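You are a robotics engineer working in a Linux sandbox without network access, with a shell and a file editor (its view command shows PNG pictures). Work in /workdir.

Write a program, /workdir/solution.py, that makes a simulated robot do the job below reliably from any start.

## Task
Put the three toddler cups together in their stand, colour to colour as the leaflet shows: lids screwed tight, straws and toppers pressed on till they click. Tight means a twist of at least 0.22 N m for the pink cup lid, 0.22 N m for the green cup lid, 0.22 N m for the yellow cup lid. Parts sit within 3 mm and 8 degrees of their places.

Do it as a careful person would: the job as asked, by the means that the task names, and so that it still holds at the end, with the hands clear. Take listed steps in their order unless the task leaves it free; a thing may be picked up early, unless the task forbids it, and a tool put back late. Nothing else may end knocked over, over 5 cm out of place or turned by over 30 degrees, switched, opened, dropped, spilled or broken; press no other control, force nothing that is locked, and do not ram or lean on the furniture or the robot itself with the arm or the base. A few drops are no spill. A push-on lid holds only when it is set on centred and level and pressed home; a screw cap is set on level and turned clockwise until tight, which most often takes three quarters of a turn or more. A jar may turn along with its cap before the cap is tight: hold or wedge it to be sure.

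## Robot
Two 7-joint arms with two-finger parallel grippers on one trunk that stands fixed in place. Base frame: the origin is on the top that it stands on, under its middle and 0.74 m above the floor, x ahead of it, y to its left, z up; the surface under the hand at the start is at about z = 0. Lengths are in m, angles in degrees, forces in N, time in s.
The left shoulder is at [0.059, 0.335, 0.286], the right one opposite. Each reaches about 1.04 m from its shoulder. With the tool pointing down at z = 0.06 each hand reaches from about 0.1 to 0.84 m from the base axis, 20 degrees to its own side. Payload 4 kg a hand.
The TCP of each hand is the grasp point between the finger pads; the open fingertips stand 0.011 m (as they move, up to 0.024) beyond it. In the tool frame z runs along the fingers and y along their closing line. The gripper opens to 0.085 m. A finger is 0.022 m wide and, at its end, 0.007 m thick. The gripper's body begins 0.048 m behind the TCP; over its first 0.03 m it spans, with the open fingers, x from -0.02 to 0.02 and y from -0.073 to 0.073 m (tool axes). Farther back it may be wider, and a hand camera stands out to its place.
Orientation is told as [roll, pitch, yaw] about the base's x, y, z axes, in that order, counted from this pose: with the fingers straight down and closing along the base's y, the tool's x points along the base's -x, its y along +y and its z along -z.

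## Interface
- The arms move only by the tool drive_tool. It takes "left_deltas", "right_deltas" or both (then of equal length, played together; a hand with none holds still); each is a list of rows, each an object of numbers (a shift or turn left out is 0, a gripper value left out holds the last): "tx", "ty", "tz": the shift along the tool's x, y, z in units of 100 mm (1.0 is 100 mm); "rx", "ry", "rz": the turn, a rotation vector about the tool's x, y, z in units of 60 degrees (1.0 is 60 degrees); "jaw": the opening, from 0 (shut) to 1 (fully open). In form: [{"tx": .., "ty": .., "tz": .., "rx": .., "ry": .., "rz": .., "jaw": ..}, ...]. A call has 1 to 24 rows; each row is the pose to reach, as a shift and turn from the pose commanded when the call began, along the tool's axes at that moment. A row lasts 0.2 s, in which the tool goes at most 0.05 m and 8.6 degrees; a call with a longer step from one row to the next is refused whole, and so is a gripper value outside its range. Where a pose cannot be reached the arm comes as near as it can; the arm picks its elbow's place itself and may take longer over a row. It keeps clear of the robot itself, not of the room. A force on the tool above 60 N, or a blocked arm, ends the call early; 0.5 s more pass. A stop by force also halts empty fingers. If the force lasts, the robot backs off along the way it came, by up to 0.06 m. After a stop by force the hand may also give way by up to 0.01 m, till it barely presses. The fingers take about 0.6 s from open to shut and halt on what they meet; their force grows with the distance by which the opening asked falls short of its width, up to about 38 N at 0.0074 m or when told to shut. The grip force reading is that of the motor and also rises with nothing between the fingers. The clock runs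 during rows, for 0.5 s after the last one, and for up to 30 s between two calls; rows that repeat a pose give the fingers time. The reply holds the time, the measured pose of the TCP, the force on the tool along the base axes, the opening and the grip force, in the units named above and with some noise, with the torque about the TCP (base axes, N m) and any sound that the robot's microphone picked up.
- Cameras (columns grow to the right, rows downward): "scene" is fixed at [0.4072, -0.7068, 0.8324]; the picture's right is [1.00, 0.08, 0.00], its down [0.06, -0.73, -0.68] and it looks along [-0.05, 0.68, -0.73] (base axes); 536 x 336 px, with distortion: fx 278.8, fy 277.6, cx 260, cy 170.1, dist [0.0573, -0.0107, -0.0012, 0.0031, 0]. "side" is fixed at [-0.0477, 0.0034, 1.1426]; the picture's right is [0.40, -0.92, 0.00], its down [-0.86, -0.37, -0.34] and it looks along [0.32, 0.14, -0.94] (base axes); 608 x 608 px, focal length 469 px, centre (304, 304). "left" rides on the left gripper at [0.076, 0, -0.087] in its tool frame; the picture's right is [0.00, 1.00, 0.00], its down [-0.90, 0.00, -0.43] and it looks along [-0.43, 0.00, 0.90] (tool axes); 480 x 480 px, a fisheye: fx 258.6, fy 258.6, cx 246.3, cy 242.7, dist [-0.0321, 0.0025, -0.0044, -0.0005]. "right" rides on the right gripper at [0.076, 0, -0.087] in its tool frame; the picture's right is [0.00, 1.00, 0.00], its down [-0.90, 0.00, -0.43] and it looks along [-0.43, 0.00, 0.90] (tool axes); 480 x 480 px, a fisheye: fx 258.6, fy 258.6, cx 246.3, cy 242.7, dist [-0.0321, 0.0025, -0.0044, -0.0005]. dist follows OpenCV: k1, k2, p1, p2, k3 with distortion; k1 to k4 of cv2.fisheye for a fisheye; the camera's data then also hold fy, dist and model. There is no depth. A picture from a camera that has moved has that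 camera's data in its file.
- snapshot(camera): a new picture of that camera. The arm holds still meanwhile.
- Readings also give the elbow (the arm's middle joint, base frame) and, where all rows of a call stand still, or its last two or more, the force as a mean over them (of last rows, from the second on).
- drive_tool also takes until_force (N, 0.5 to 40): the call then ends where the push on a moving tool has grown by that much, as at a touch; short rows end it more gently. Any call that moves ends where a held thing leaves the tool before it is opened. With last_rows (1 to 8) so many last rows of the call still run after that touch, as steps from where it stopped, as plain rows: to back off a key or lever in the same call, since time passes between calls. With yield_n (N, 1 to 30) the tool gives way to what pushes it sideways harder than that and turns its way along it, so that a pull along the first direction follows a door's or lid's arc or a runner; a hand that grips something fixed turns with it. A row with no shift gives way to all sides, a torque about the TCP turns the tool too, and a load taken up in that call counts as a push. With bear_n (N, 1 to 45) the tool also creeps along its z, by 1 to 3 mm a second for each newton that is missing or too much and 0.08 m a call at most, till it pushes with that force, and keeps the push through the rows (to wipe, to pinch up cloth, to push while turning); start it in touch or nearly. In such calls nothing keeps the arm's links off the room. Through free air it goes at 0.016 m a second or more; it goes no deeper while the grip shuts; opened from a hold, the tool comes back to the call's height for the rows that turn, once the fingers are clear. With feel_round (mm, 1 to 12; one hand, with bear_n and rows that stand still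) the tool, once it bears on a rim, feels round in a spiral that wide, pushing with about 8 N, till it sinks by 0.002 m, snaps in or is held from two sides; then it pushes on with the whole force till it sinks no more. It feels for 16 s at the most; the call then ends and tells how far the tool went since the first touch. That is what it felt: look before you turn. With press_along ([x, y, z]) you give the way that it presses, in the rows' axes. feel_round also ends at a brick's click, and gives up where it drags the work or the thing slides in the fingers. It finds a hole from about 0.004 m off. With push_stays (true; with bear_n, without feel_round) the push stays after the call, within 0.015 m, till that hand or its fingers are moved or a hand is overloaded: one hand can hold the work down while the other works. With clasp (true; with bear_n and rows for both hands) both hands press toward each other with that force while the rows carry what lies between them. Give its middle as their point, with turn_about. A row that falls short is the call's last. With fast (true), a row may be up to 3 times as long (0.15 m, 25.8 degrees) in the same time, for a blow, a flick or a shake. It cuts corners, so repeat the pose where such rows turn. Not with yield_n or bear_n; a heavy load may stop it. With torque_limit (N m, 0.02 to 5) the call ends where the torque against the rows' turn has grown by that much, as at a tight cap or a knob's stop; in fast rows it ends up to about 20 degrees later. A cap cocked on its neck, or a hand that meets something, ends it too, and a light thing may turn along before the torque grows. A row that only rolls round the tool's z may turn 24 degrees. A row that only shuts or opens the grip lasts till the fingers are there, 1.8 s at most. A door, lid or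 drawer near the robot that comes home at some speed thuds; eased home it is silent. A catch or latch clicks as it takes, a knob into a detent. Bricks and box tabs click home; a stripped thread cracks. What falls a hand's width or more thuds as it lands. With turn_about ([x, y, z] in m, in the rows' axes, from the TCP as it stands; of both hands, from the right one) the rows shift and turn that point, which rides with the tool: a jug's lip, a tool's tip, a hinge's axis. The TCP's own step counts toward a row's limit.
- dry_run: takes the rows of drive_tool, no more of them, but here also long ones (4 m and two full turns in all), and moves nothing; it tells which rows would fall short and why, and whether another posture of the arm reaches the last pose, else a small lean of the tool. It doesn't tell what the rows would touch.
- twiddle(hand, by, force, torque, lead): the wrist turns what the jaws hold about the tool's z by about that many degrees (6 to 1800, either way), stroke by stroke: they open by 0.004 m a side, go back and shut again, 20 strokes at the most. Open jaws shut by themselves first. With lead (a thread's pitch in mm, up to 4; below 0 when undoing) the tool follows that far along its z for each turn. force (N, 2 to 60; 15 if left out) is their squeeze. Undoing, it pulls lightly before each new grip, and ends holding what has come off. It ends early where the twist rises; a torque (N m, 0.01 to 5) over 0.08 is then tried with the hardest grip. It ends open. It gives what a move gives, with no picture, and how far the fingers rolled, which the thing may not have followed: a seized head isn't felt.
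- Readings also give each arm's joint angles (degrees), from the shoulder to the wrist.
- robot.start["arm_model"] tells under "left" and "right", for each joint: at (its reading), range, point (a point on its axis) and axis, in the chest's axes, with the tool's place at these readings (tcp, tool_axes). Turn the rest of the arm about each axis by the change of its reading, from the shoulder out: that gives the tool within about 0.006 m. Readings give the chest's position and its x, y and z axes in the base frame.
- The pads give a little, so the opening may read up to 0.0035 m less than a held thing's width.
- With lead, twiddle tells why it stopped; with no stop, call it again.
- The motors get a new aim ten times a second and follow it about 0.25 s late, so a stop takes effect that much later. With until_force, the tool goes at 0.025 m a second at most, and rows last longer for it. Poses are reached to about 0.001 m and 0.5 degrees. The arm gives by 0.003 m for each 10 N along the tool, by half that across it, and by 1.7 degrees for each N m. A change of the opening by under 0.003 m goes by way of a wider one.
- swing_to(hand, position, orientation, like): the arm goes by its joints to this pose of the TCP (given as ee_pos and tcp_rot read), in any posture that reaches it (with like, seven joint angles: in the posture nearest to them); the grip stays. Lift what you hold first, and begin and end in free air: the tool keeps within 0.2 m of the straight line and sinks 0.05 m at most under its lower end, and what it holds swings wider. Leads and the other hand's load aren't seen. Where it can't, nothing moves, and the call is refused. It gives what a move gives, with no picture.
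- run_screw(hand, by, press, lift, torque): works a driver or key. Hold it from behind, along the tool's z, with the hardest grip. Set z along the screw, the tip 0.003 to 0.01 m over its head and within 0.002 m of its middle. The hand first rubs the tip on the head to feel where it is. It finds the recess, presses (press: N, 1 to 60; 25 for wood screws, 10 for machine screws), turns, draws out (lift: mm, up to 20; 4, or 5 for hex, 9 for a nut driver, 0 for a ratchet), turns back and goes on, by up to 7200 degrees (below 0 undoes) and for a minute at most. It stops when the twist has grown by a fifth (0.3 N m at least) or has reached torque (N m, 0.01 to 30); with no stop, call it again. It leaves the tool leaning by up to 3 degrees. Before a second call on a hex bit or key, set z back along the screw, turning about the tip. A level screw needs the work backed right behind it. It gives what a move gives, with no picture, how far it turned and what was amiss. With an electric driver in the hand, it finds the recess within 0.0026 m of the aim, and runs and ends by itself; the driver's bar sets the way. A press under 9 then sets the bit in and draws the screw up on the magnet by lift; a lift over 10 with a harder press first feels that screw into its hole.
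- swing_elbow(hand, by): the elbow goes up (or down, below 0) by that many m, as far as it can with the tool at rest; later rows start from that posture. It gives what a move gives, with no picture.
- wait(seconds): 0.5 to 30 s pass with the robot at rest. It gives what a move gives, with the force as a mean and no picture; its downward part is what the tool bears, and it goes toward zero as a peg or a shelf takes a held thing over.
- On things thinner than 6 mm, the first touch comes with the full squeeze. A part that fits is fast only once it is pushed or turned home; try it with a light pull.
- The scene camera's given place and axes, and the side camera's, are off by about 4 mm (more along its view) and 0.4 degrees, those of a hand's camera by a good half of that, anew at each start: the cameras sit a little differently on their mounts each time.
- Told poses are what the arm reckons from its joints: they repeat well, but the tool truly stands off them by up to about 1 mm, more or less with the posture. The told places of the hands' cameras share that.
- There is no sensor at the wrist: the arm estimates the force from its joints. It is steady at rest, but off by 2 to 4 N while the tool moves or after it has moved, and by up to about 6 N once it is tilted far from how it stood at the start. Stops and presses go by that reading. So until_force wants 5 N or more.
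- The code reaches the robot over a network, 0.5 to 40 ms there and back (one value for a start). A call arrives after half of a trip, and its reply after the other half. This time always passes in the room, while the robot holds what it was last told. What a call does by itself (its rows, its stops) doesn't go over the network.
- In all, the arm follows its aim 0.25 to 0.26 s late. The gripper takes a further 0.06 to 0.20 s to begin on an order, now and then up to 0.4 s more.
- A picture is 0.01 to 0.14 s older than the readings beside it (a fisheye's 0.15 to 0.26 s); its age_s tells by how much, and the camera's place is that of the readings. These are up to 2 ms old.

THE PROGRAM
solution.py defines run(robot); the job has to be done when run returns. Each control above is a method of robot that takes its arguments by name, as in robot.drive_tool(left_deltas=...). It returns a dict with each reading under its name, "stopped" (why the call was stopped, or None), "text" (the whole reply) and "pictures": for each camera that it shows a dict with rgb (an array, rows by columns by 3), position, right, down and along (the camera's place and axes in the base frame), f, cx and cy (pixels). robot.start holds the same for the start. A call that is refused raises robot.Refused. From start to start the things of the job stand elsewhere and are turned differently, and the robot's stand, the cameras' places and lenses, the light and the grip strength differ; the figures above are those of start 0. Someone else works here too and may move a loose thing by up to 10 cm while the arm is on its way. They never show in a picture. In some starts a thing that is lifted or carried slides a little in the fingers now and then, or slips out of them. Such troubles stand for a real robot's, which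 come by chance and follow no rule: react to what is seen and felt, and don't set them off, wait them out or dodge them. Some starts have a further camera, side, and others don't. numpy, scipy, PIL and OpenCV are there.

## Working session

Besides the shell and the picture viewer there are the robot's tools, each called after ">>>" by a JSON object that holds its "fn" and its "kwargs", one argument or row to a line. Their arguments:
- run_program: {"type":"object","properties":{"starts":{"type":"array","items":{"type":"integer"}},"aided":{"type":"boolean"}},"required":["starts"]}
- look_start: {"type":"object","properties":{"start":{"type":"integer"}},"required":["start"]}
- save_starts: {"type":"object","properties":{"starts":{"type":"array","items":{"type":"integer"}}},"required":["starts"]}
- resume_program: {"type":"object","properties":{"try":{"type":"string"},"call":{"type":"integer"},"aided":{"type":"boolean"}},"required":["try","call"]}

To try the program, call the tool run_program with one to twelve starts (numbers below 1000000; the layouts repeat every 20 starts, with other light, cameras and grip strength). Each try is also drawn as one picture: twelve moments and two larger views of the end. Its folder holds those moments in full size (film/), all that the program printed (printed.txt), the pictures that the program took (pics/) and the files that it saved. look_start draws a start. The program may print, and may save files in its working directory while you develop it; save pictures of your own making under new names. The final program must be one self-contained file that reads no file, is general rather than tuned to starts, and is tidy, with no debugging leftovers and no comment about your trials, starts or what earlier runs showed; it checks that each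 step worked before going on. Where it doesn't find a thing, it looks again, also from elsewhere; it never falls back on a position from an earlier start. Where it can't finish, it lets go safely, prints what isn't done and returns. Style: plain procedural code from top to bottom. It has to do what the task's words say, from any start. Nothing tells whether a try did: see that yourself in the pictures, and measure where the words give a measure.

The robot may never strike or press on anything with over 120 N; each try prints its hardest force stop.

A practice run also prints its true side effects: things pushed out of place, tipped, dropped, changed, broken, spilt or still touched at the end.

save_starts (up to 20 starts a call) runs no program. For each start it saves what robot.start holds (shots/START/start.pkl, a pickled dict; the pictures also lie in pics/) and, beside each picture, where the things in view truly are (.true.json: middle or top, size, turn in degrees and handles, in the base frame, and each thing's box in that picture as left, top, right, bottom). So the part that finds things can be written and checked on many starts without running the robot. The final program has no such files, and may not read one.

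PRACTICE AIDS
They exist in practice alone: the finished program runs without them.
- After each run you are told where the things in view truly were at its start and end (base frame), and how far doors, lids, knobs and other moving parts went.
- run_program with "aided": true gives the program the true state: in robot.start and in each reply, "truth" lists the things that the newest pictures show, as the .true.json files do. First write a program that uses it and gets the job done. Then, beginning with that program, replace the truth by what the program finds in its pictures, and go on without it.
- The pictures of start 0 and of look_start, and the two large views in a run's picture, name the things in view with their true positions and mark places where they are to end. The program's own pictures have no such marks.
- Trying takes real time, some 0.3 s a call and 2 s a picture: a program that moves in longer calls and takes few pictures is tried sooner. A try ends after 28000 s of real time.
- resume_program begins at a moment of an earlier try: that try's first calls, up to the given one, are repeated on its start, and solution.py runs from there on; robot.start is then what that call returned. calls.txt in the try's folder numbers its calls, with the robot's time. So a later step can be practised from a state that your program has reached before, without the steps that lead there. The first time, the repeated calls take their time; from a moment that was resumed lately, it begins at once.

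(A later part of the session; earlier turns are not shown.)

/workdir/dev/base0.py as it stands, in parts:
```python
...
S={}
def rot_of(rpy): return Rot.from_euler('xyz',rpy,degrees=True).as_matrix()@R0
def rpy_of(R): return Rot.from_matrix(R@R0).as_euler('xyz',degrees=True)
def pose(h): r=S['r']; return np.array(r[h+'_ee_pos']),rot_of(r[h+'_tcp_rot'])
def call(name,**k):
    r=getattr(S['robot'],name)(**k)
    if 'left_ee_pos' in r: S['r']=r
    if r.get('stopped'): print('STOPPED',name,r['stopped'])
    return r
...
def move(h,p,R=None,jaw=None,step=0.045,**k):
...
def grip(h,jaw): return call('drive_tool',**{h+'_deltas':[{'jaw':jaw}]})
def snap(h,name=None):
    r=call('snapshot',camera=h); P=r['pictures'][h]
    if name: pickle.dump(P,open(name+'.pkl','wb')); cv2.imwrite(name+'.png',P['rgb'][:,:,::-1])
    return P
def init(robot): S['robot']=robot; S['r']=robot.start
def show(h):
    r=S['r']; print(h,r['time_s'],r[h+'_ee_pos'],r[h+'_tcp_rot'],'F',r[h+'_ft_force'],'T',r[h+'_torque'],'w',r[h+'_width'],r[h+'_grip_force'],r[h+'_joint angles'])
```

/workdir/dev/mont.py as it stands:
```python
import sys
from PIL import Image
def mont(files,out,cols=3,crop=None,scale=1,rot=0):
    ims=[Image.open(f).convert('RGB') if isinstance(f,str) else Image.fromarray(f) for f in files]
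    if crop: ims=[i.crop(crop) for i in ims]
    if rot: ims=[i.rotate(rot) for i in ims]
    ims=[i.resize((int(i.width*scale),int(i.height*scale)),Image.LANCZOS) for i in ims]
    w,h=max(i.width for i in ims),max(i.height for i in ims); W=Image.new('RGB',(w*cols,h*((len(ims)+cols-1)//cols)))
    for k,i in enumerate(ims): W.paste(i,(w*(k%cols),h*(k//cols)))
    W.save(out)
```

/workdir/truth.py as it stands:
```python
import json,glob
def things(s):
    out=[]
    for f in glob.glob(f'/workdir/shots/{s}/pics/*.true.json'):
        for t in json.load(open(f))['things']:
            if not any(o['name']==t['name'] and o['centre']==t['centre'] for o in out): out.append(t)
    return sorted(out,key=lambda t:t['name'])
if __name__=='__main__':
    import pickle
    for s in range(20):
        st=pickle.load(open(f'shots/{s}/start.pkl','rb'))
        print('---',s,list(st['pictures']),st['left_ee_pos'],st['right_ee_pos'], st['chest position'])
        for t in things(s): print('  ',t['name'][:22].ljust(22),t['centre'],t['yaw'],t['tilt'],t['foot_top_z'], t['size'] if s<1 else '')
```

View /workdir/v/a.png

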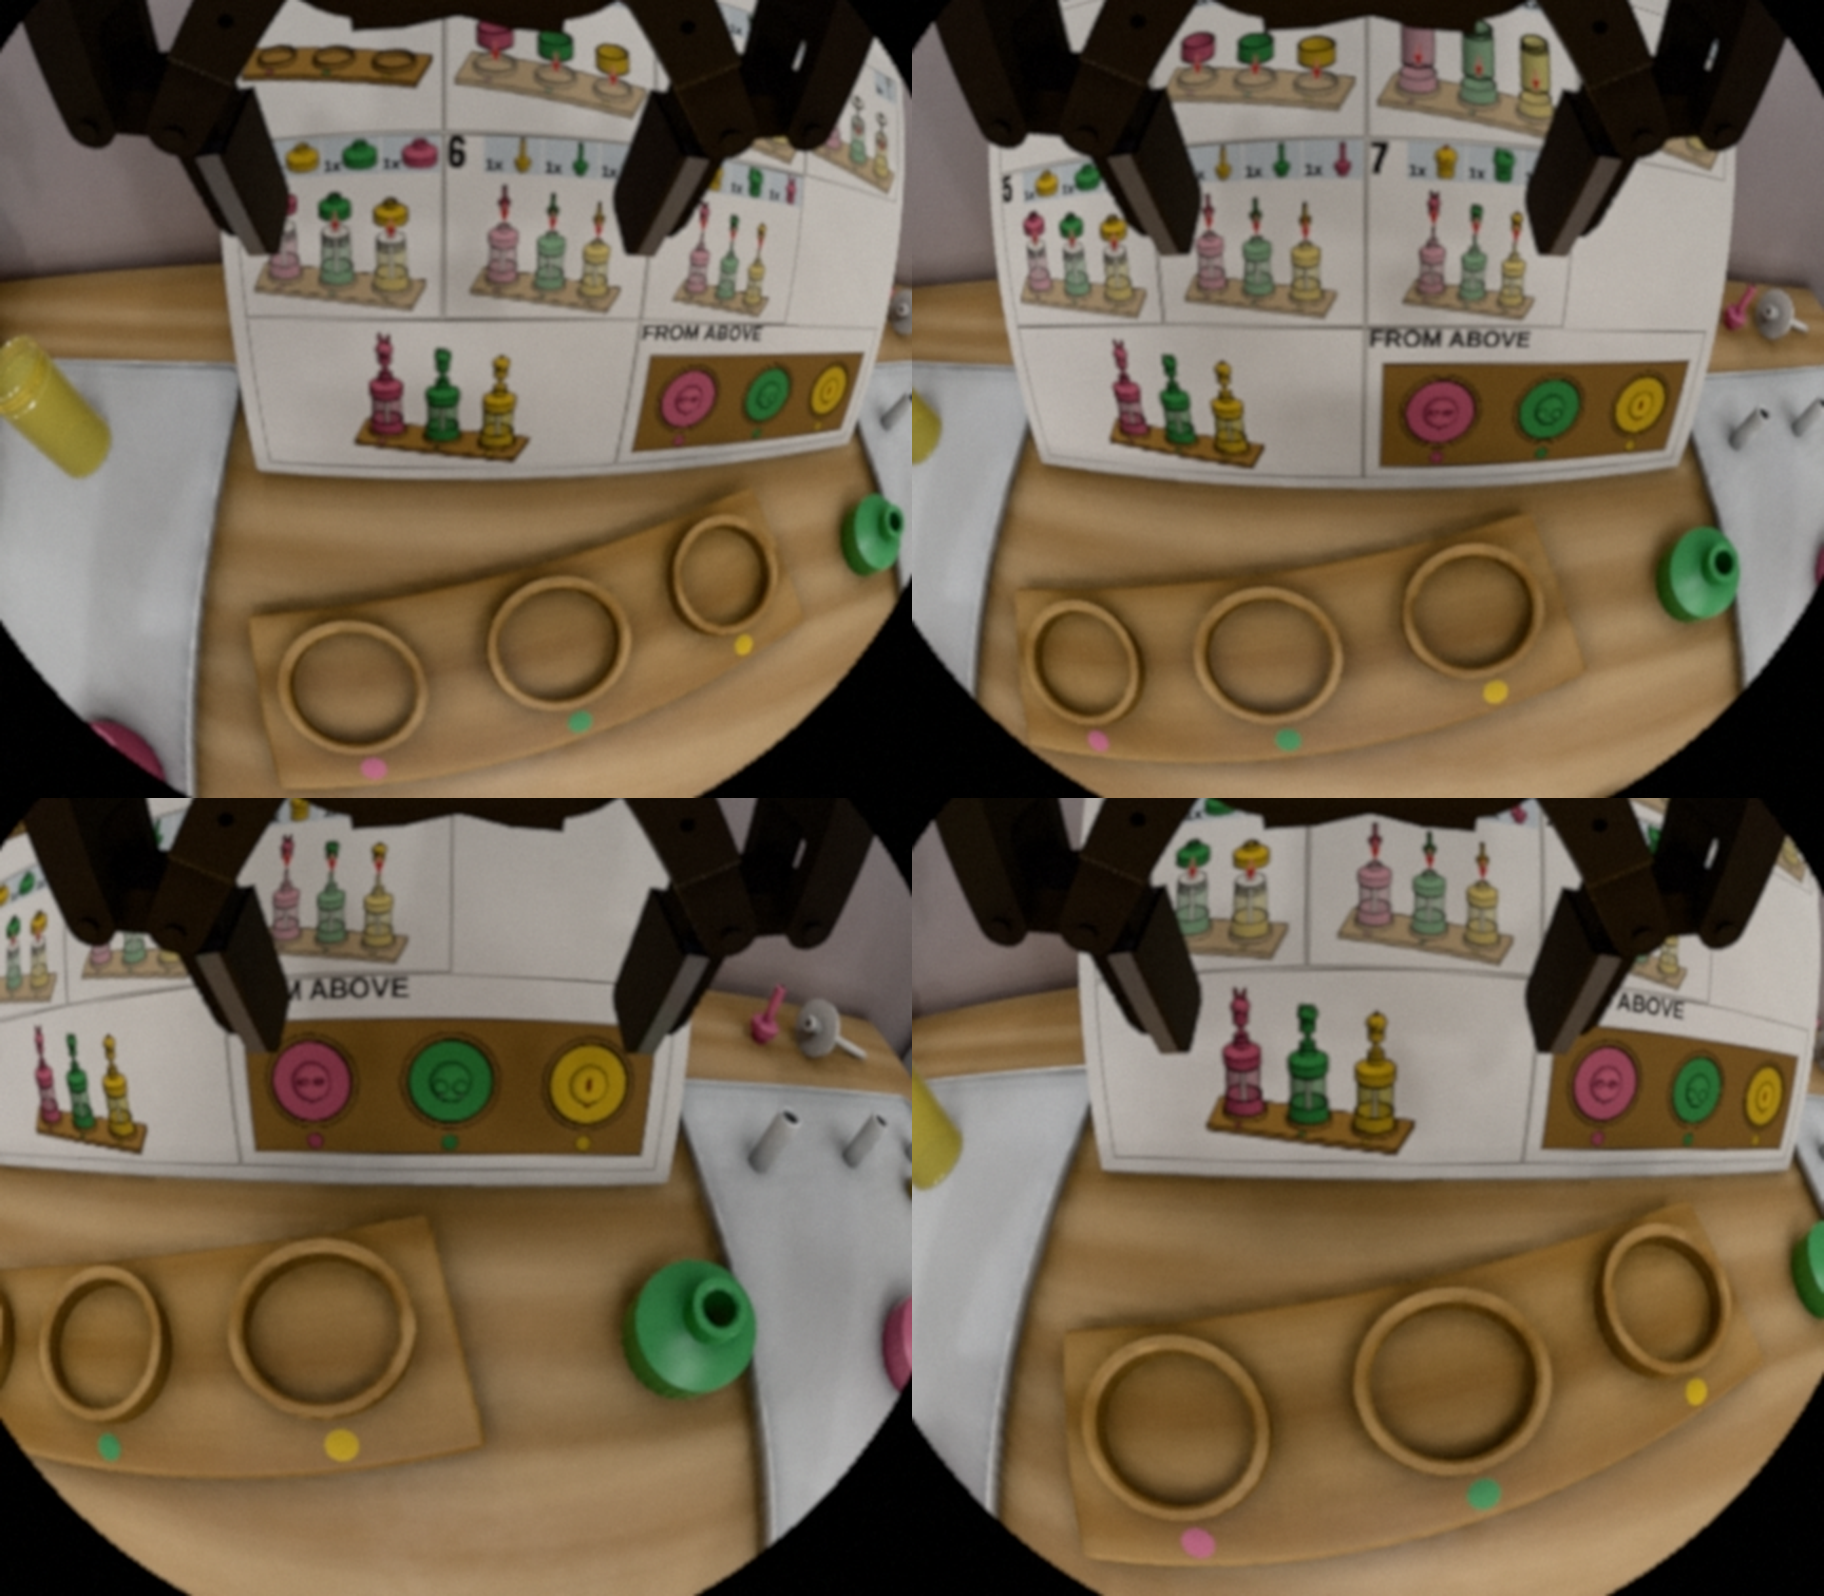

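View /workdir/v/b.png

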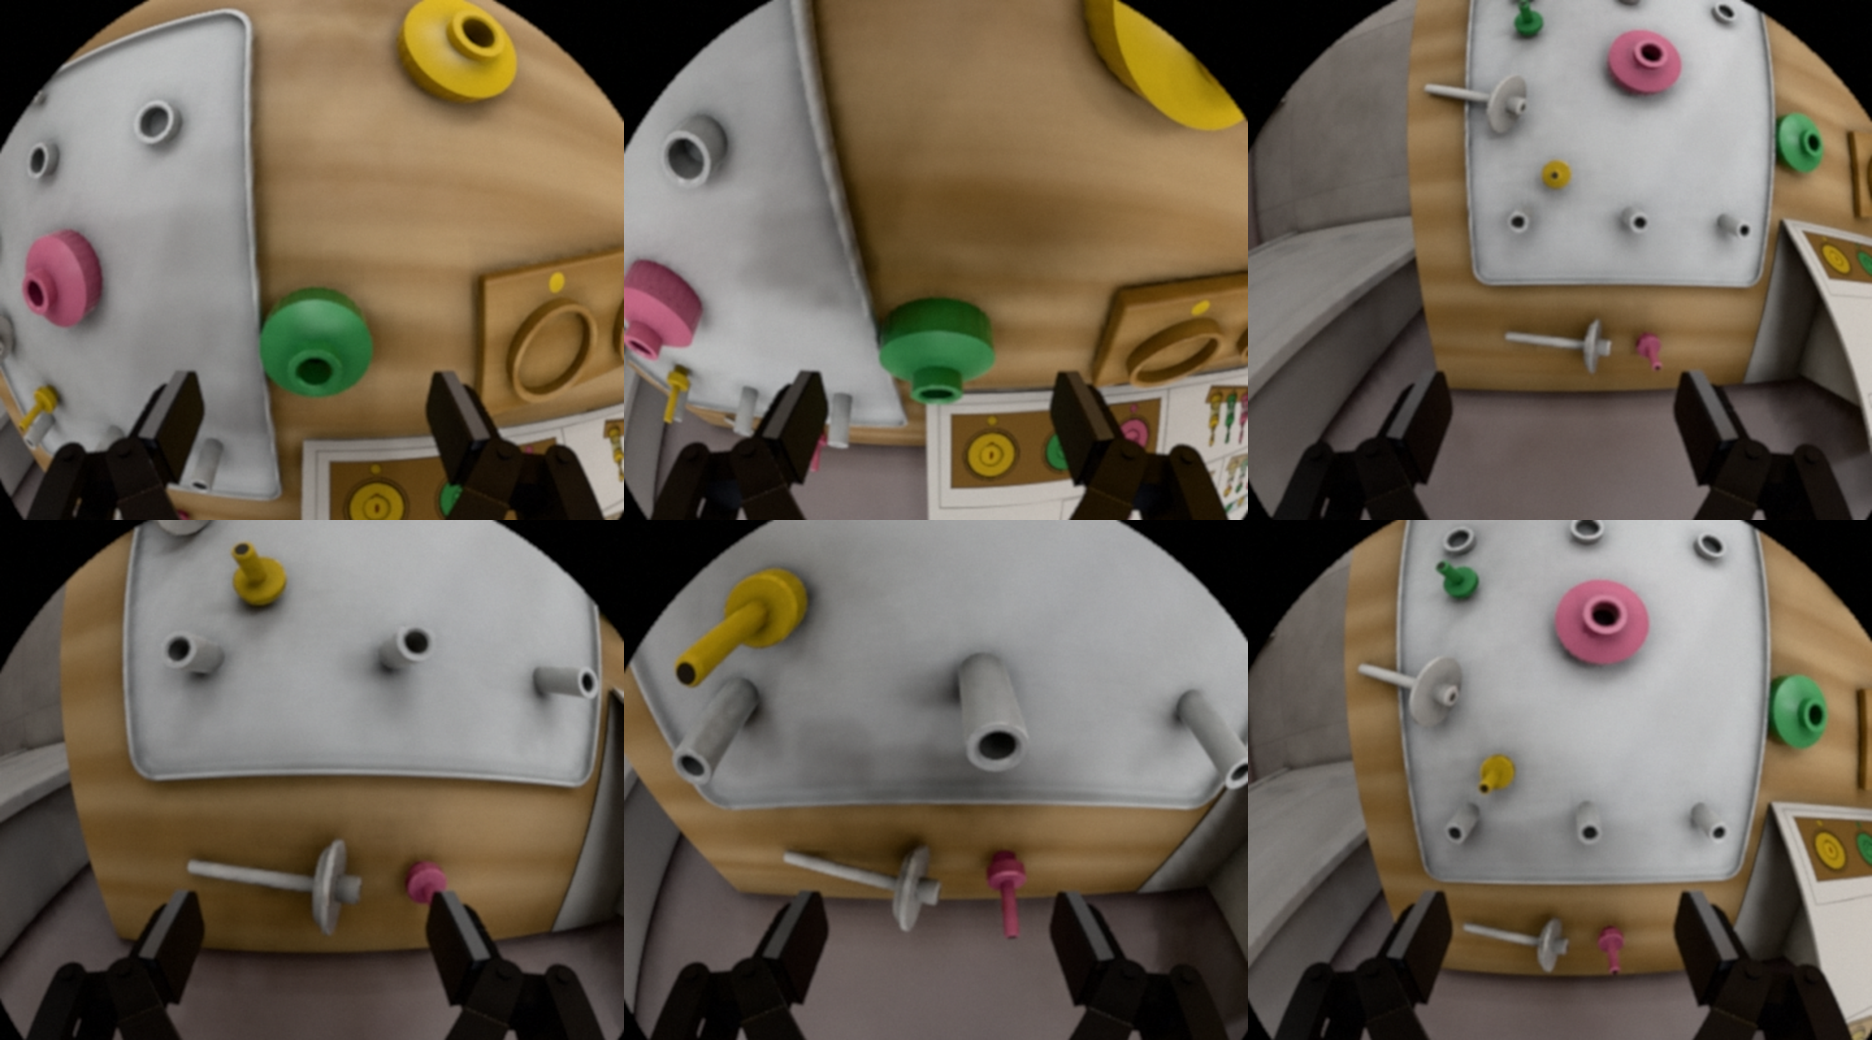

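```bash
cd /workdir; python3 -c "
import sys; sys.path.insert(0,'dev')
from mont import *
d='runs/002_start0/'
mont([d+f'l{i}.png' for i in (0,1,2,3,5,6)],'v/b.png',3,crop=(0,0,480,360),scale=1.3)
"
```

```text
(no output)
```

View /workdir/v/b.png

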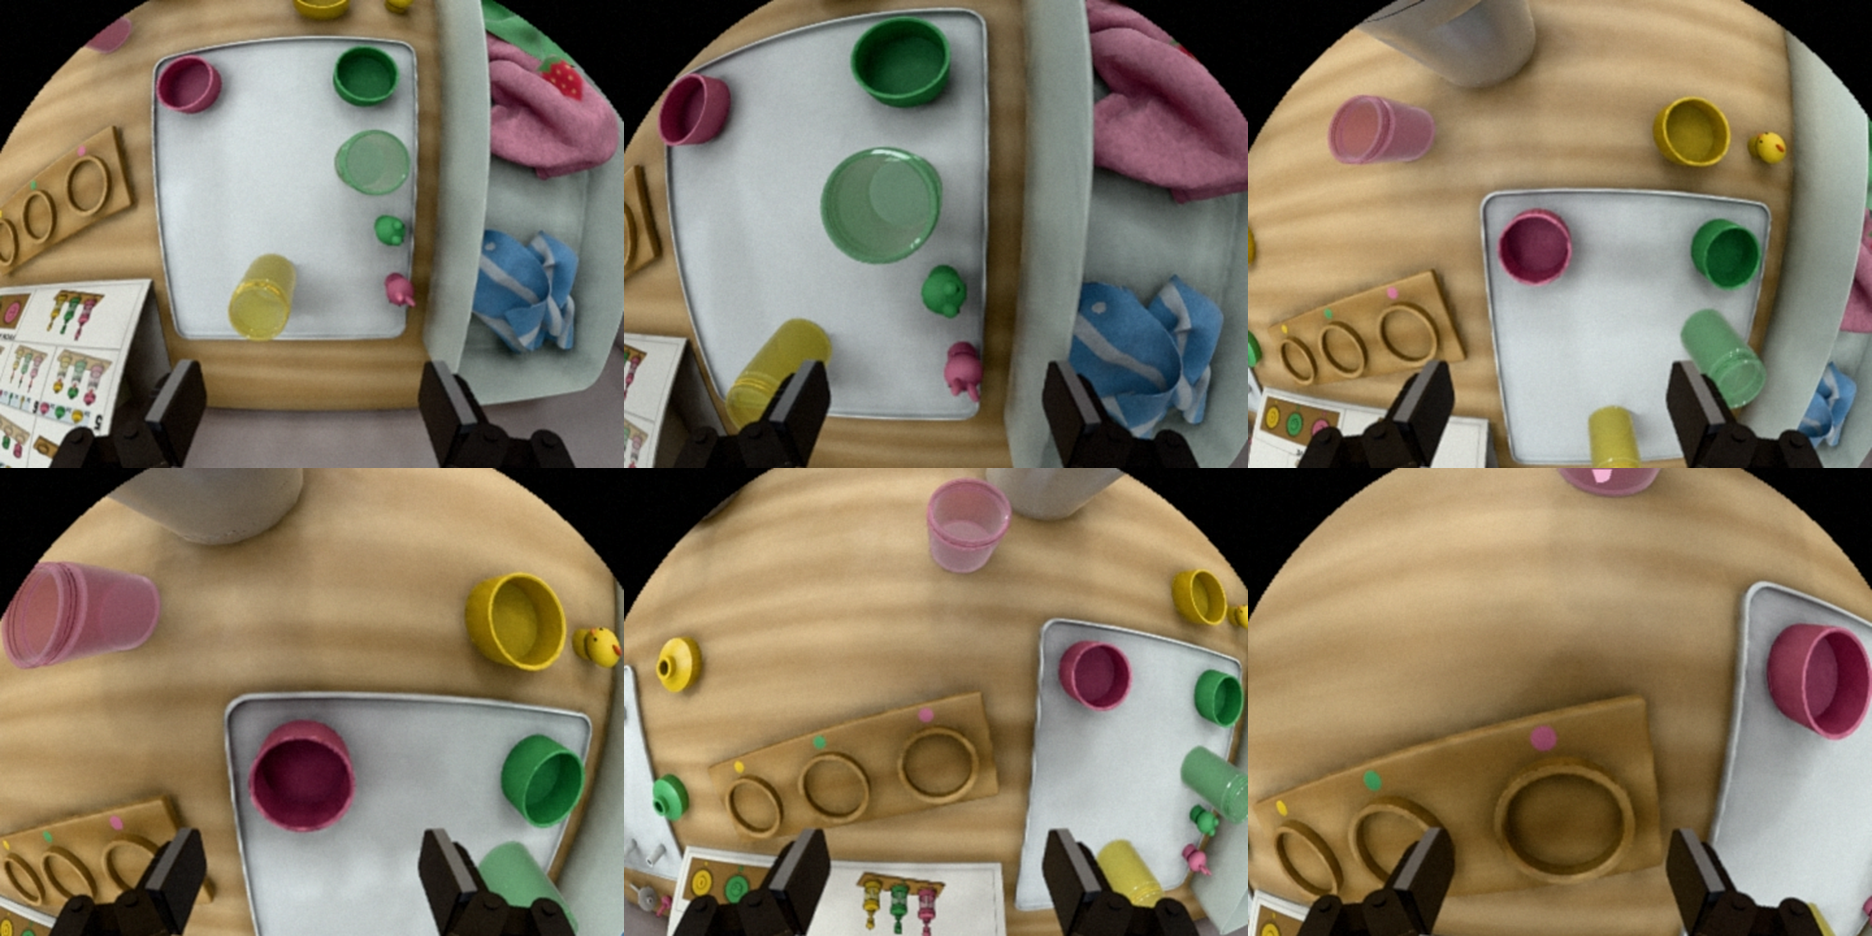

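View /workdir/runs/002_start0/film.png

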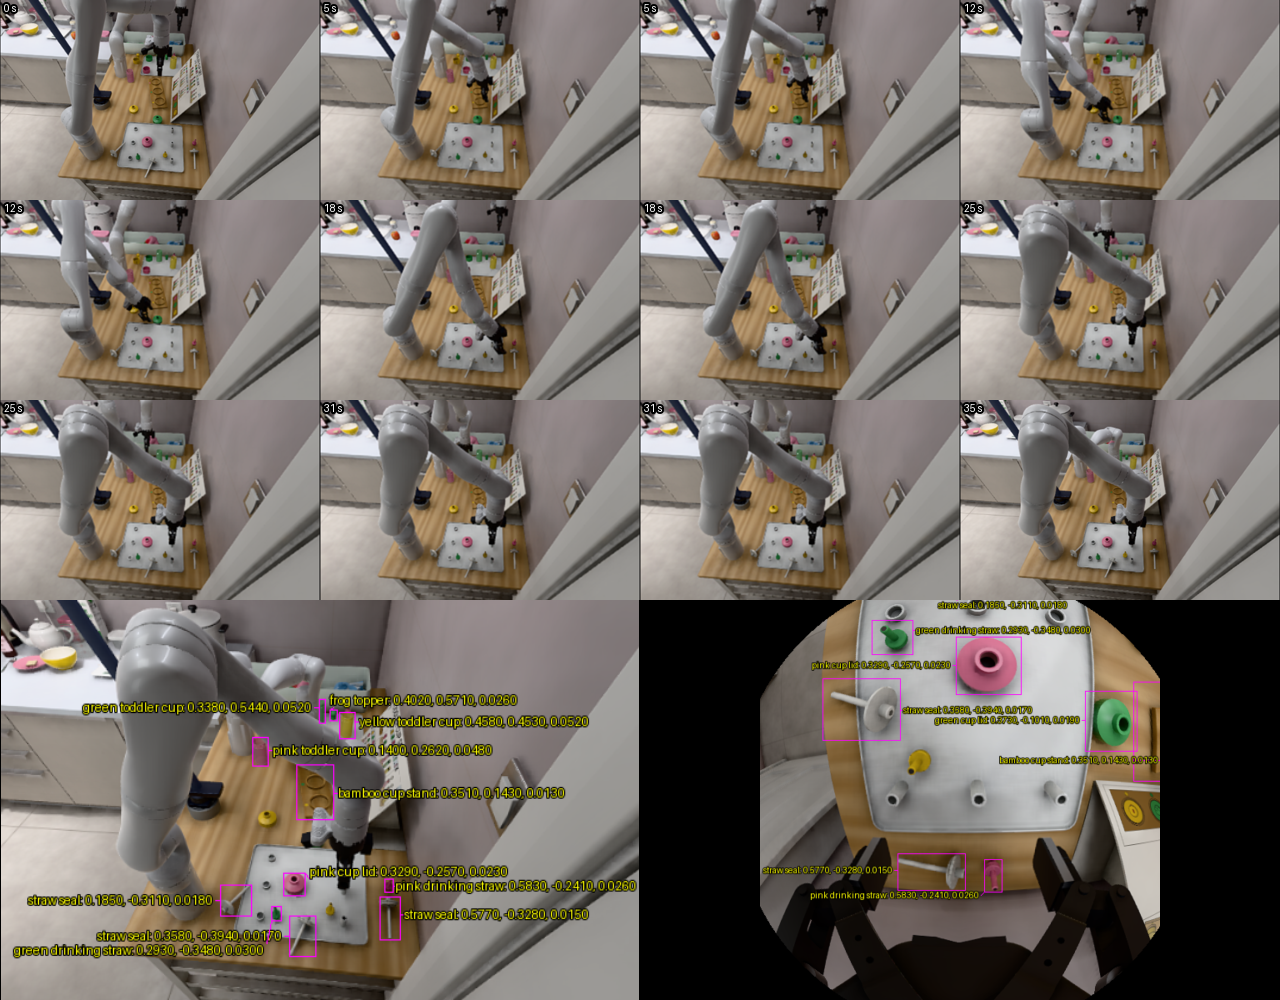

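```bash
cd /workdir; cat > dev/kin0.py <<'E'
def skew(a): return np.array([[0,-a[2],a[1]],[a[2],0,-a[0]],[-a[1],a[0],0]])
def fk(h,q):
    m=S['model'][h]; R=np.eye(3); t=np.zeros(3); P=[];A=[]
    for i in range(7):
        a=np.array(m['axis'][i]); a=a/np.linalg.norm(a); p=np.array(m['point'][i])+S['chest']
        P.append(R@p+t); A.append(R@a)
        Q=Rot.from_rotvec(a*np.radians(q[i]-m['at'][i])).as_matrix()
        t=t+R@(p-Q@p); R=R@Q
    return R@(np.array(m['tcp'])+S['chest'])+t, R@np.array(m['tool_axes']).T, np.array(P),np.array(A)
def kinit(st): S['model']=st['arm_model']; S['chest']=np.array(st['chest position'])
E
python3 - <<'E'
import re,pickle,json
exec(open('dev/base0.py').read()); exec(open('dev/kin0.py').read())
st=pickle.load(open('shots/0/start.pkl','rb')); kinit(st)
np.set_printoptions(precision=4,suppress=True,linewidth=150)
for l in open('runs/002_start0/printed.txt'):
    if re.match(r'(left|right) \d',l):
        v=[json.loads(x) for x in re.findall(r'\[.*?\]',l)]
        p,R,_,_=fk(l.split()[0],v[-1]); print((p-v[0])*1000, rpy_of(R)-v[1])
for s in (0,3,7):
  st=pickle.load(open(f'shots/{s}/start.pkl','rb')); kinit(st)
  for h in ('left','right'):
    p,R,P,A=fk(h,np.zeros(7)); print(h,p,R.ravel()); 
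    if s==0: print(np.c_[P,A])
E
```

```text
[-0.1819 -0.0122  0.1681] [-0.0266 -0.0977  0.0357]
[ 0.1659 -0.0628  0.0438] [-0.031  -0.0705  0.0369]
[ 0.1298 -0.3838  0.2653] [-0.0048 -0.0201 -0.0795]
[-0.4114 -0.1888  0.2903] [-0.0608  0.0084 -0.0232]
[-0.0102  0.5504  0.0544] [ 0.0874 -0.0594  0.032 ]
[-0.4017 -0.0042 -0.323 ] [-0.0334  0.0932  0.0042]
[-0.1754 -0.0965  0.2387] [ 0.061   0.0512 -0.0552]
[0.3851 0.599  0.5345] [ 0.0953 -0.1492  0.059 ]
[-0.2327  0.2341 -0.263 ] [0.0361 0.0439 0.0435]
[-0.1997 -0.2875  0.0572] [-0.0656  0.0189 -0.0527]
[0.0804 0.1615 0.3336] [ 0.0076 -0.0529 -0.0592]
[ 0.0284 -0.2275  0.2839] [ 0.0276 -0.0516 -0.0681]
[-0.6507  0.2099 -0.5217] [0.0036 0.0525 0.0356]
[-0.1708 -0.0723 -0.0036] [ 0.0322  0.0467 -0.0158]
[-0.0135 -0.0925  0.0454] [ 0.0275  0.0354 -0.1305]
[-0.6448  0.0524 -0.3517] [0.0235 0.0282 0.0715]
[ 0.2388 -0.1502  0.0307] [-0.0617 -0.0709 -0.0111]
[ 0.0327 -0.2665  0.104 ] [ 0.0044 -0.054  -0.0498]
[-0.5966 -0.1049 -0.2851] [-0.0394  0.0868  0.0577]
left [0.06   0.3288 1.3305] [-1.     -0.      0.0002  0.     -1.      0.0001  0.0002  0.0001  1.    ]
[[ 0.0599  0.33    0.1575  0.      0.     -1.    ]
 [ 0.0599  0.3353  0.2858  0.0001  1.      0.    ]
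 [ 0.0599  0.3418  0.4962  0.0001  0.      1.    ]
 [ 0.0599  0.3353  0.7066  0.      1.     -0.0001]
 [ 0.0599  0.329   0.9151  0.0001  0.0001  1.    ]
 [ 0.06    0.3288  1.021   0.      1.     -0.0001]
 [ 0.06    0.3287  1.1884  0.0002  0.0001  1.    ]]
right [ 0.0599 -0.3287  1.3304] [-1.     -0.0002 -0.      0.0002 -1.     -0.     -0.     -0.      1.    ]
[[ 0.0599 -0.33    0.1575  0.      0.      1.    ]
 [ 0.0599 -0.3354  0.2858  0.0001  1.      0.    ]
 [ 0.0599 -0.3418  0.4962 -0.      0.     -1.    ]
 [ 0.0599 -0.3353  0.7066  0.0001  1.      0.    ]
 [ 0.06   -0.329   0.9151  0.0001  0.     -1.    ]
 [ 0.06   -0.3288  1.0209  0.0002  1.      0.    ]
 [ 0.0599 -0.3286  1.1883  0.      0.     -1.    ]]
left [0.06   0.3285 1.3304] [-1.     -0.      0.      0.     -1.      0.0001  0.      0.0001  1.    ]
right [ 0.06   -0.3288  1.3305] [-1.      0.0001  0.     -0.0001 -1.      0.      0.      0.      1.    ]
left [0.0603 0.3285 1.3304] [-1.      0.0002  0.0001 -0.0002 -1.      0.0001  0.0001  0.0001  1.    ]
right [ 0.0602 -0.3287  1.3303] [-1.      0.0001  0.0001 -0.0001 -1.      0.0001  0.0001  0.0001  1.    ]
```

```bash
cd /workdir; cat > dev/cam0.py <<'E'
def cam_axes(P): 
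    M=np.array([P['right'],P['down'],P['along']],float); u,_,v=np.linalg.svd(M); return u@v
def project(P,X):
    c=(np.asarray(X,float)-np.asarray(P['position']))@cam_axes(P).T
    x,y,z=c[...,0],c[...,1],c[...,2]; fy=P.get('fy',P['f'])
    if P.get('model')=='fisheye':
        r=np.hypot(x,y)+1e-12; t=np.arctan2(r,z); k=P['dist']; t2=t*t
        s=t*(1+t2*(k[0]+t2*(k[1]+t2*(k[2]+t2*k[3]))))/r; s=np.where(t>1.25,1e4,s)
        return np.stack([P['cx']+P['f']*x*s,P['cy']+fy*y*s],-1)
    x=x/z;y=y/z
    if 'dist' in P:
        k1,k2,p1,p2,k3=P['dist']; r2=x*x+y*y; g=1+r2*(k1+r2*(k2+r2*k3))
        x,y=x*g+2*p1*x*y+p2*(r2+2*x*x),y*g+p1*(r2+2*y*y)+2*p2*x*y
    return np.stack([P['cx']+P['f']*x,P['cy']+fy*y],-1)
def plane(P,o,ex,ey,w,h,res):
    u,v=np.meshgrid((np.arange(int(w/res)+1)*res-w/2),(np.arange(int(h/res)+1)*res-h/2))
    X=np.array(o)+u[...,None]*np.array(ex)+v[...,None]*np.array(ey)
    uv=project(P,X).astype(np.float32)
    return cv2.remap(P['rgb'],uv[...,0],uv[...,1],cv2.INTER_CUBIC)
def grid(im,w,h,res,step=0.01,gain=1):
    im=np.clip(im*float(gain),0,255).astype(np.uint8); o=im.copy()
    for k in range(-int(w/2/step),int(w/2/step)+1):
        x=int(round((k*step+w/2)/res)); cv2.line(o,(x,0),(x,im.shape[0]),(0,0,255) if k else (255,0,0),1); cv2.putText(im,str(int(round(k*step*1000))),(x+2,12),0,0.4,(255,255,255)); cv2.putText(o,str(int(round(k*step*1000))),(x+2,12),0,0.4,(255,255,255))
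    for k in range(-int(h/2/step),int(h/2/step)+1):
        y=int(round((k*step+h/2)/res)); cv2.line(o,(0,y),(im.shape[1],y),(0,0,255) if k else (255,0,0),1); cv2.putText(im,str(int(round(-k*step*1000))),(2,y-2),0,0.4,(255,255,255));cv2.putText(o,str(int(round(-k*step*1000))),(2,y-2),0,0.4,(255,255,255))
    return cv2.addWeighted(im,0.6,o,0.4,0)
def loadpic(f):
    import json
    if f.endswith('.pkl'): return pickle.load(open(f,'rb'))
    P=json.load(open(f[:-4]+'.json')); P['rgb']=cv2.imread(f)[:,:,::-1].copy(); return P
E
cat > dev/all0.py <<'E'
import sys; sys.path.insert(0,'/workdir/dev'); sys.path.insert(0,'/workdir')
for f in ('base0','kin0','cam0'): exec(open(f'/workdir/dev/{f}.py').read())
from mont import mont
np.set_printoptions(precision=4,suppress=True,linewidth=150)
E
python3 - <<'E'
exec(open('dev/all0.py').read())
a=np.radians(-77); ex=[np.cos(a),np.sin(a),0]; ey=[np.sin(a),-np.cos(a),0]
ims=[]
for f,z in (('leaf4',0.026),('leaf3',0.026),('leaf4',0.012),('leaf3',0.012)):
    P=loadpic(f'runs/002_start0/{f}.pkl')
    ims.append(grid(plane(P,[0.351,0.143,z],ex,ey,0.32,0.12,0.00035),0.32,0.12,0.00035,gain=1.4))
mont(ims,'v/a.png',2)
E
```

```text
(no output)
```

View /workdir/v/a.png

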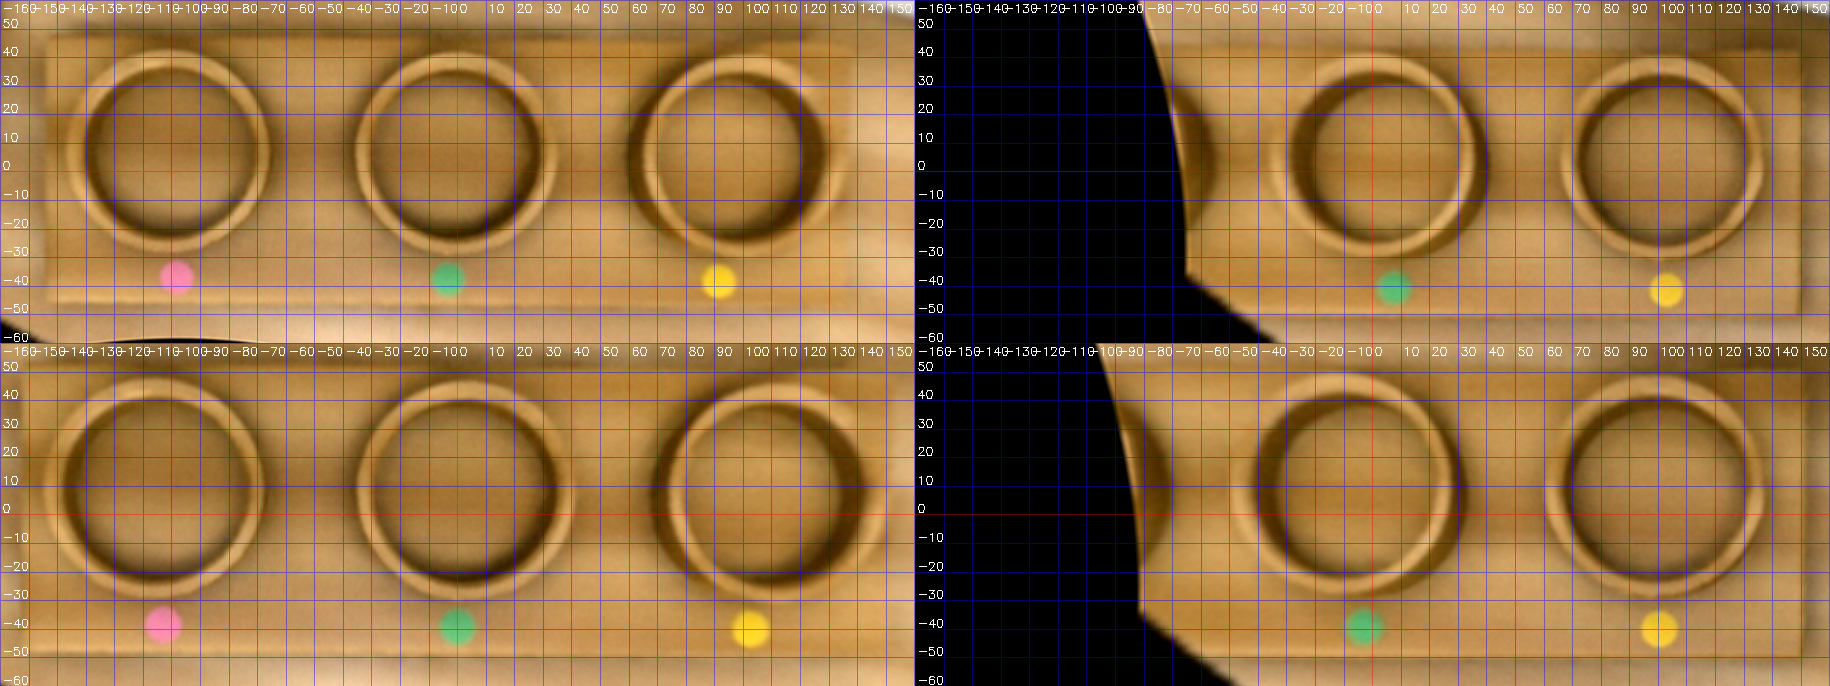

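```bash
cd /workdir; cat >> dev/kin0.py <<'E'
UP,FORE,HAND=0.4208,0.3143,0.3095
def Rz(a): c,s=np.cos(a),np.sin(a); return np.array([[c,-s,0],[s,c,0],[0,0,1.]])
def Ry(a): c,s=np.cos(a),np.sin(a); return np.array([[c,0,s],[0,1.,0],[-s,0,c]])
def zyz(M):
    b=np.arccos(np.clip(M[2,2],-1,1)); a=np.arctan2(M[1,2],M[0,2]); c=np.arctan2(M[2,1],-M[2,0])
    return [(a,b,c),(a+np.pi,-b,c+np.pi)]
LIM=np.array([175,126,175,145,175,117,175.])
def iks(h,p,R,sws=(0,-15,15,-30,30,-45,45,-60,60)):
    sg=1 if h=='left' else -1
    Sh=np.array([0.06,0.33*sg,0.2858]); W=np.array(p)-HAND*R[:,2]; d=W-Sh; L=np.linalg.norm(d); u=d/L
    c=(L*L-UP*UP-FORE*FORE)/(2*UP*FORE)
    if abs(c)>1: return []
    q4=np.arccos(c); al=np.arccos((UP*UP+L*L-FORE*FORE)/(2*UP*L))
    v=np.array([0,0,1.])-u*u[2]; v/=np.linalg.norm(v); out=[]
    for sw in sws:
        n=v*np.cos(np.radians(sw))+np.cross(u,v)*np.sin(np.radians(sw))
        z=u*np.cos(al)+n*np.sin(al); y=np.cross(n,u); M=np.c_[np.cross(y,z),y,z]
        a=zyz(M)[0]
        for b in zyz((M@Ry(q4)).T@R@Rz(np.pi)):
            q=np.degrees([-sg*a[0],a[1],sg*a[2],q4,sg*b[0],b[1],sg*b[2]]); q=(q+180)%360-180
            m=(LIM-np.abs(q)).min()
            if m>2: out.append((abs(sw)*0.5+max(0,20-m)*2+abs(q[4])*0.1,q))
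    return [q for _,q in sorted(out,key=lambda t:t[0])]
def swing(h,p,R):
    q=iks(h,p,R)[0]
    return call('swing_to',hand=h,position=[float(x) for x in p],orientation=[float(x) for x in rpy_of(R)],like=[float(x) for x in q])
def tool(yaw,pitch=0,roll=0): return rot_of([roll,pitch,yaw])
def aim(h,cam,target,up=(0,0,1)):
    al=np.array(target,float)-cam; al/=np.linalg.norm(al); dn=np.array(up,float)-al*(al@up); dn/=np.linalg.norm(dn)
    C=np.array([[0,1,0],[-0.9026,0,-0.4305],[-0.4305,0,0.9026]]).T
    R=np.c_[np.cross(dn,al),dn,al]@C.T
    return np.array(cam)-R@np.array([0.076,0,-0.087]),R
E
python3 - <<'E'
exec(open('dev/all0.py').read())
kinit(pickle.load(open('shots/0/start.pkl','rb')))
for h,p,R in (('left',[0.3,0.4,0.1],tool(20,10)),('right',[0.3,0.1,0.1],tool(-70,-30,10))):
    for q in iks(h,p,R)[:3]:
        pp,RR,_,_=fk(h,q); print(q,pp-p,rpy_of(RR))
for cam in ([0.27,0.04,0.09],[0.25,0.06,0.10],[0.22,0.1,0.1]):
  for h in ('left','right'):
    p,R=aim(h,np.array(cam),[0.317,0.153,0.08]); print(h,p,rpy_of(R),iks(h,p,R)[:1])
from truth import things
for t in things(8): print(t['name'],t['centre'],t['yaw'])
E
```

```text
[-44.566   24.3756 -35.7236 129.8493  18.6172  41.5947 154.9002] [-0.006  -0.0042  0.003 ] [-0.0039 10.0086 20.001 ]
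[  10.7227   24.3756   35.7236  129.8493  -20.0971   42.0058 -159.8602] [ 0.007  -0.0002 -0.0032] [ 0.0004 10.0076 20.002 ]
[-60.2213  32.6437 -59.6583 129.8493  34.1317  48.2708 136.0205] [-0.0094 -0.0058  0.0059] [-0.0036 10.0079 20.0007]
[76.0934 50.0705  0.     77.5655 25.8141 74.1047 24.5945] [-0.0013  0.0003 -0.0002] [ 10.0063 -30.0019 -70.004 ]
[86.2416 51.3998 19.1548 77.5655 12.0382 70.6337 35.1844] [-0.0004  0.0027 -0.0035] [ 10.0046 -30.0042 -70.0019]
[ 65.9452  51.3998 -19.1548  77.5655  38.4729  79.794   15.3242] [-0.0017 -0.0023  0.0031] [ 10.0076 -29.9998 -70.0066]
left [0.3136 0.1447 0.112 ] [  0.     -59.8297  67.4161] [array([ 70.772 ,  50.659 ,   0.    , 104.4181,  35.9029,  79.3834,  16.6085])]
right [0.3136 0.1447 0.112 ] [  0.     -59.8297  67.4161] [array([  41.2881,   47.5219,  -20.4959,  139.4393,    2.7868,  -62.9577, -162.3518])]
left [0.3172 0.1533 0.1116] [ -0.     -54.6032  54.2299] [array([ 73.9534,  44.1837,   0.    , 116.5653,  43.8621,  67.6225,  16.276 ])]
right [0.3172 0.1533 0.1116] [ -0.     -54.6032  54.2299] [array([ 84.935 ,  43.0091,  22.2955, 134.7435,  -3.1502, -47.9139, 161.8252])]
left [0.3209 0.1551 0.1108] [  0.     -54.2449  28.6518] [array([ 82.1872,  40.6472,   0.    , 134.9839,  66.3356,  55.9002,   4.9322])]
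right [0.3209 0.1551 0.1108] [  0.     -54.2449  28.6518] [array([ 83.661 ,  42.6748,   0.    , 122.2538, 114.1017,  46.746 ,  17.0064])]
bamboo cup stand [0.311, 0.153, 0.013] -87.0
frog topper [0.521, 0.483, 0.022] -59.0
green cup boot [0.271, 0.429, 0.021] 103.0
green cup lid [0.358, -0.138, 0.023] -19.0
green drinking straw [0.314, -0.375, 0.026] 128.0
green toddler cup [0.402, 0.574, 0.052] -160.0
pink cup boot [0.188, 0.263, 0.017] 56.0
pink cup lid [0.076, -0.227, 0.019] -129.0
pink drinking straw [0.083, -0.054, 0.026] -104.0
pink toddler cup [0.373, 0.44, 0.052] 42.0
rabbit topper [0.178, 0.465, 0.032] 48.0
straw seal [0.482, -0.222, 0.019] 155.0
straw seal [0.413, -0.215, 0.053] -90.0
straw seal [0.173, -0.209, 0.019] 155.0
yellow cup boot [0.3, 0.57, 0.021] -19.0
yellow toddler cup [0.538, 0.607, 0.048] 73.0
```

```bash
cd /workdir; cat > dev/exp1.py <<'E'
def other(h): return 'left' if h=='right' else 'right'
HOME={'left':[0.38,0.42,0.3],'right':[0.38,-0.35,0.3]}
def home(h): swing(h,HOME[h],tool(-90 if h=='left' else 90))
def sideview(o,O,name,dist=0.12):
    sg=1 if o=='left' else -1
    O=np.array(O); cam=O+[0,sg*dist,0]
    p,R=aim(o,cam,O-[0,0,dist*np.tan(np.radians(20))],up=(0,0,-1))
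    return p,R
def pick(h,p,R,name):
    p=np.array(p)
    swing(h,[p[0],p[1],0.25],R); move(h,p+[0,0,0.08],R,jaw=1); snap(h,name+'_hover')
    move(h,p,R,until_force=8); snap(h,name+'_at'); grip(h,0); print('grip',name); show(h)
    move(h,[p[0],p[1],0.25],R); snap(h,name+'_held')
def present(h,name,zoff=0,yaws=(0,90)):
    o=other(h); O=np.array([0.36,0,0.3]); sg=1 if h=='left' else -1
    swing(h,O,tool(-sg*90))
    p,R=sideview(o,O+[0,0,zoff],name); grip(o,0)
    swing(o,p-R[:,2]*0.08,R); move(o,p,R)
    for y in yaws:
        move(h,O,tool(-sg*90+sg*y*0.6)); snap(o,f'{name}_side{y}'); pickle.dump(pose(h),open(f'{name}_side{y}_pose.pkl','wb'))
    move(o,p-R[:,2]*0.08,R); home(o)
def down(h,p,R,z0,z1,step=0.002,fmax=15):
    move(h,[p[0],p[1],z0],R); f0=np.array(call('wait',seconds=0.5)[h+'_ft_force'])
    z=z0
    while z>z1:
        z-=step; r=move(h,[p[0],p[1],z],R); f=np.array(r[h+'_ft_force'])-f0
        print('  z %.4f'%z,r[h+'_ee_pos'],np.round(f,1),[l for l in r['text'].split('\n') if 'sound' in l or 'click' in l or 'hear' in l])
        if f[2]>fmax: break
def run(robot):
    init(robot); kinit(robot.start)
    a=np.radians(-87); ring=np.array([0.311,0.153])+0.006*np.array([-np.sin(a),np.cos(a)])
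    home('left'); home('right')
    pick('left',[0.271,0.429,0.036],tool(-90,0,0) if 0 else Rot.from_euler('y',10,degrees=True).as_matrix()@tool(-90),'boot')
    move('left',[0.33,0.40,0.25])
    Rb=pose('left')[1]
    swing('left',[ring[0],ring[1],0.25],Rz(np.radians(-40))@Rb); Rb=Rz(np.radians(-40))@Rb
    move('left',[ring[0],ring[1],0.10],Rb); snap('left','boot_over')
    down('left',ring,Rb,0.062,0.035); grip('left',0.9); move('left',[ring[0],ring[1],0.12],Rb); snap('left','boot_in'); move('left',[ring[0],ring[1],0.25],Rb)
    pick('left',[0.402,0.574,0.085],tool(-90),'cup'); present('left','cup',-0.02)
    swing('left',[ring[0],ring[1],0.25],tool(-90)); move('left',[ring[0],ring[1],0.17]); snap('left','cup_over')
    down('left',ring,tool(-90),0.133,0.09,0.003); grip('left',0.9); move('left',[ring[0],ring[1],0.18]); snap('left','cup_in'); move('left',[ring[0],ring[1],0.3]); home('left')
    pick('right',[0.413,-0.215,0.104],tool(90),'seal'); present('right','seal',-0.03)
    swing('right',[ring[0],ring[1],0.25],tool(90)); snap('right','seal_over')
    down('right',ring,tool(90),0.140,0.10); grip('right',0.5); move('right',[ring[0],ring[1],0.17]); snap('right','seal_in'); move('right',[ring[0],ring[1],0.3])
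    pick('right',[0.358,-0.138,0.02],tool(90),'lid'); present('right','lid',0)
E
cat dev/base0.py dev/kin0.py dev/exp1.py > solution.py
```

```text
(no output)
```

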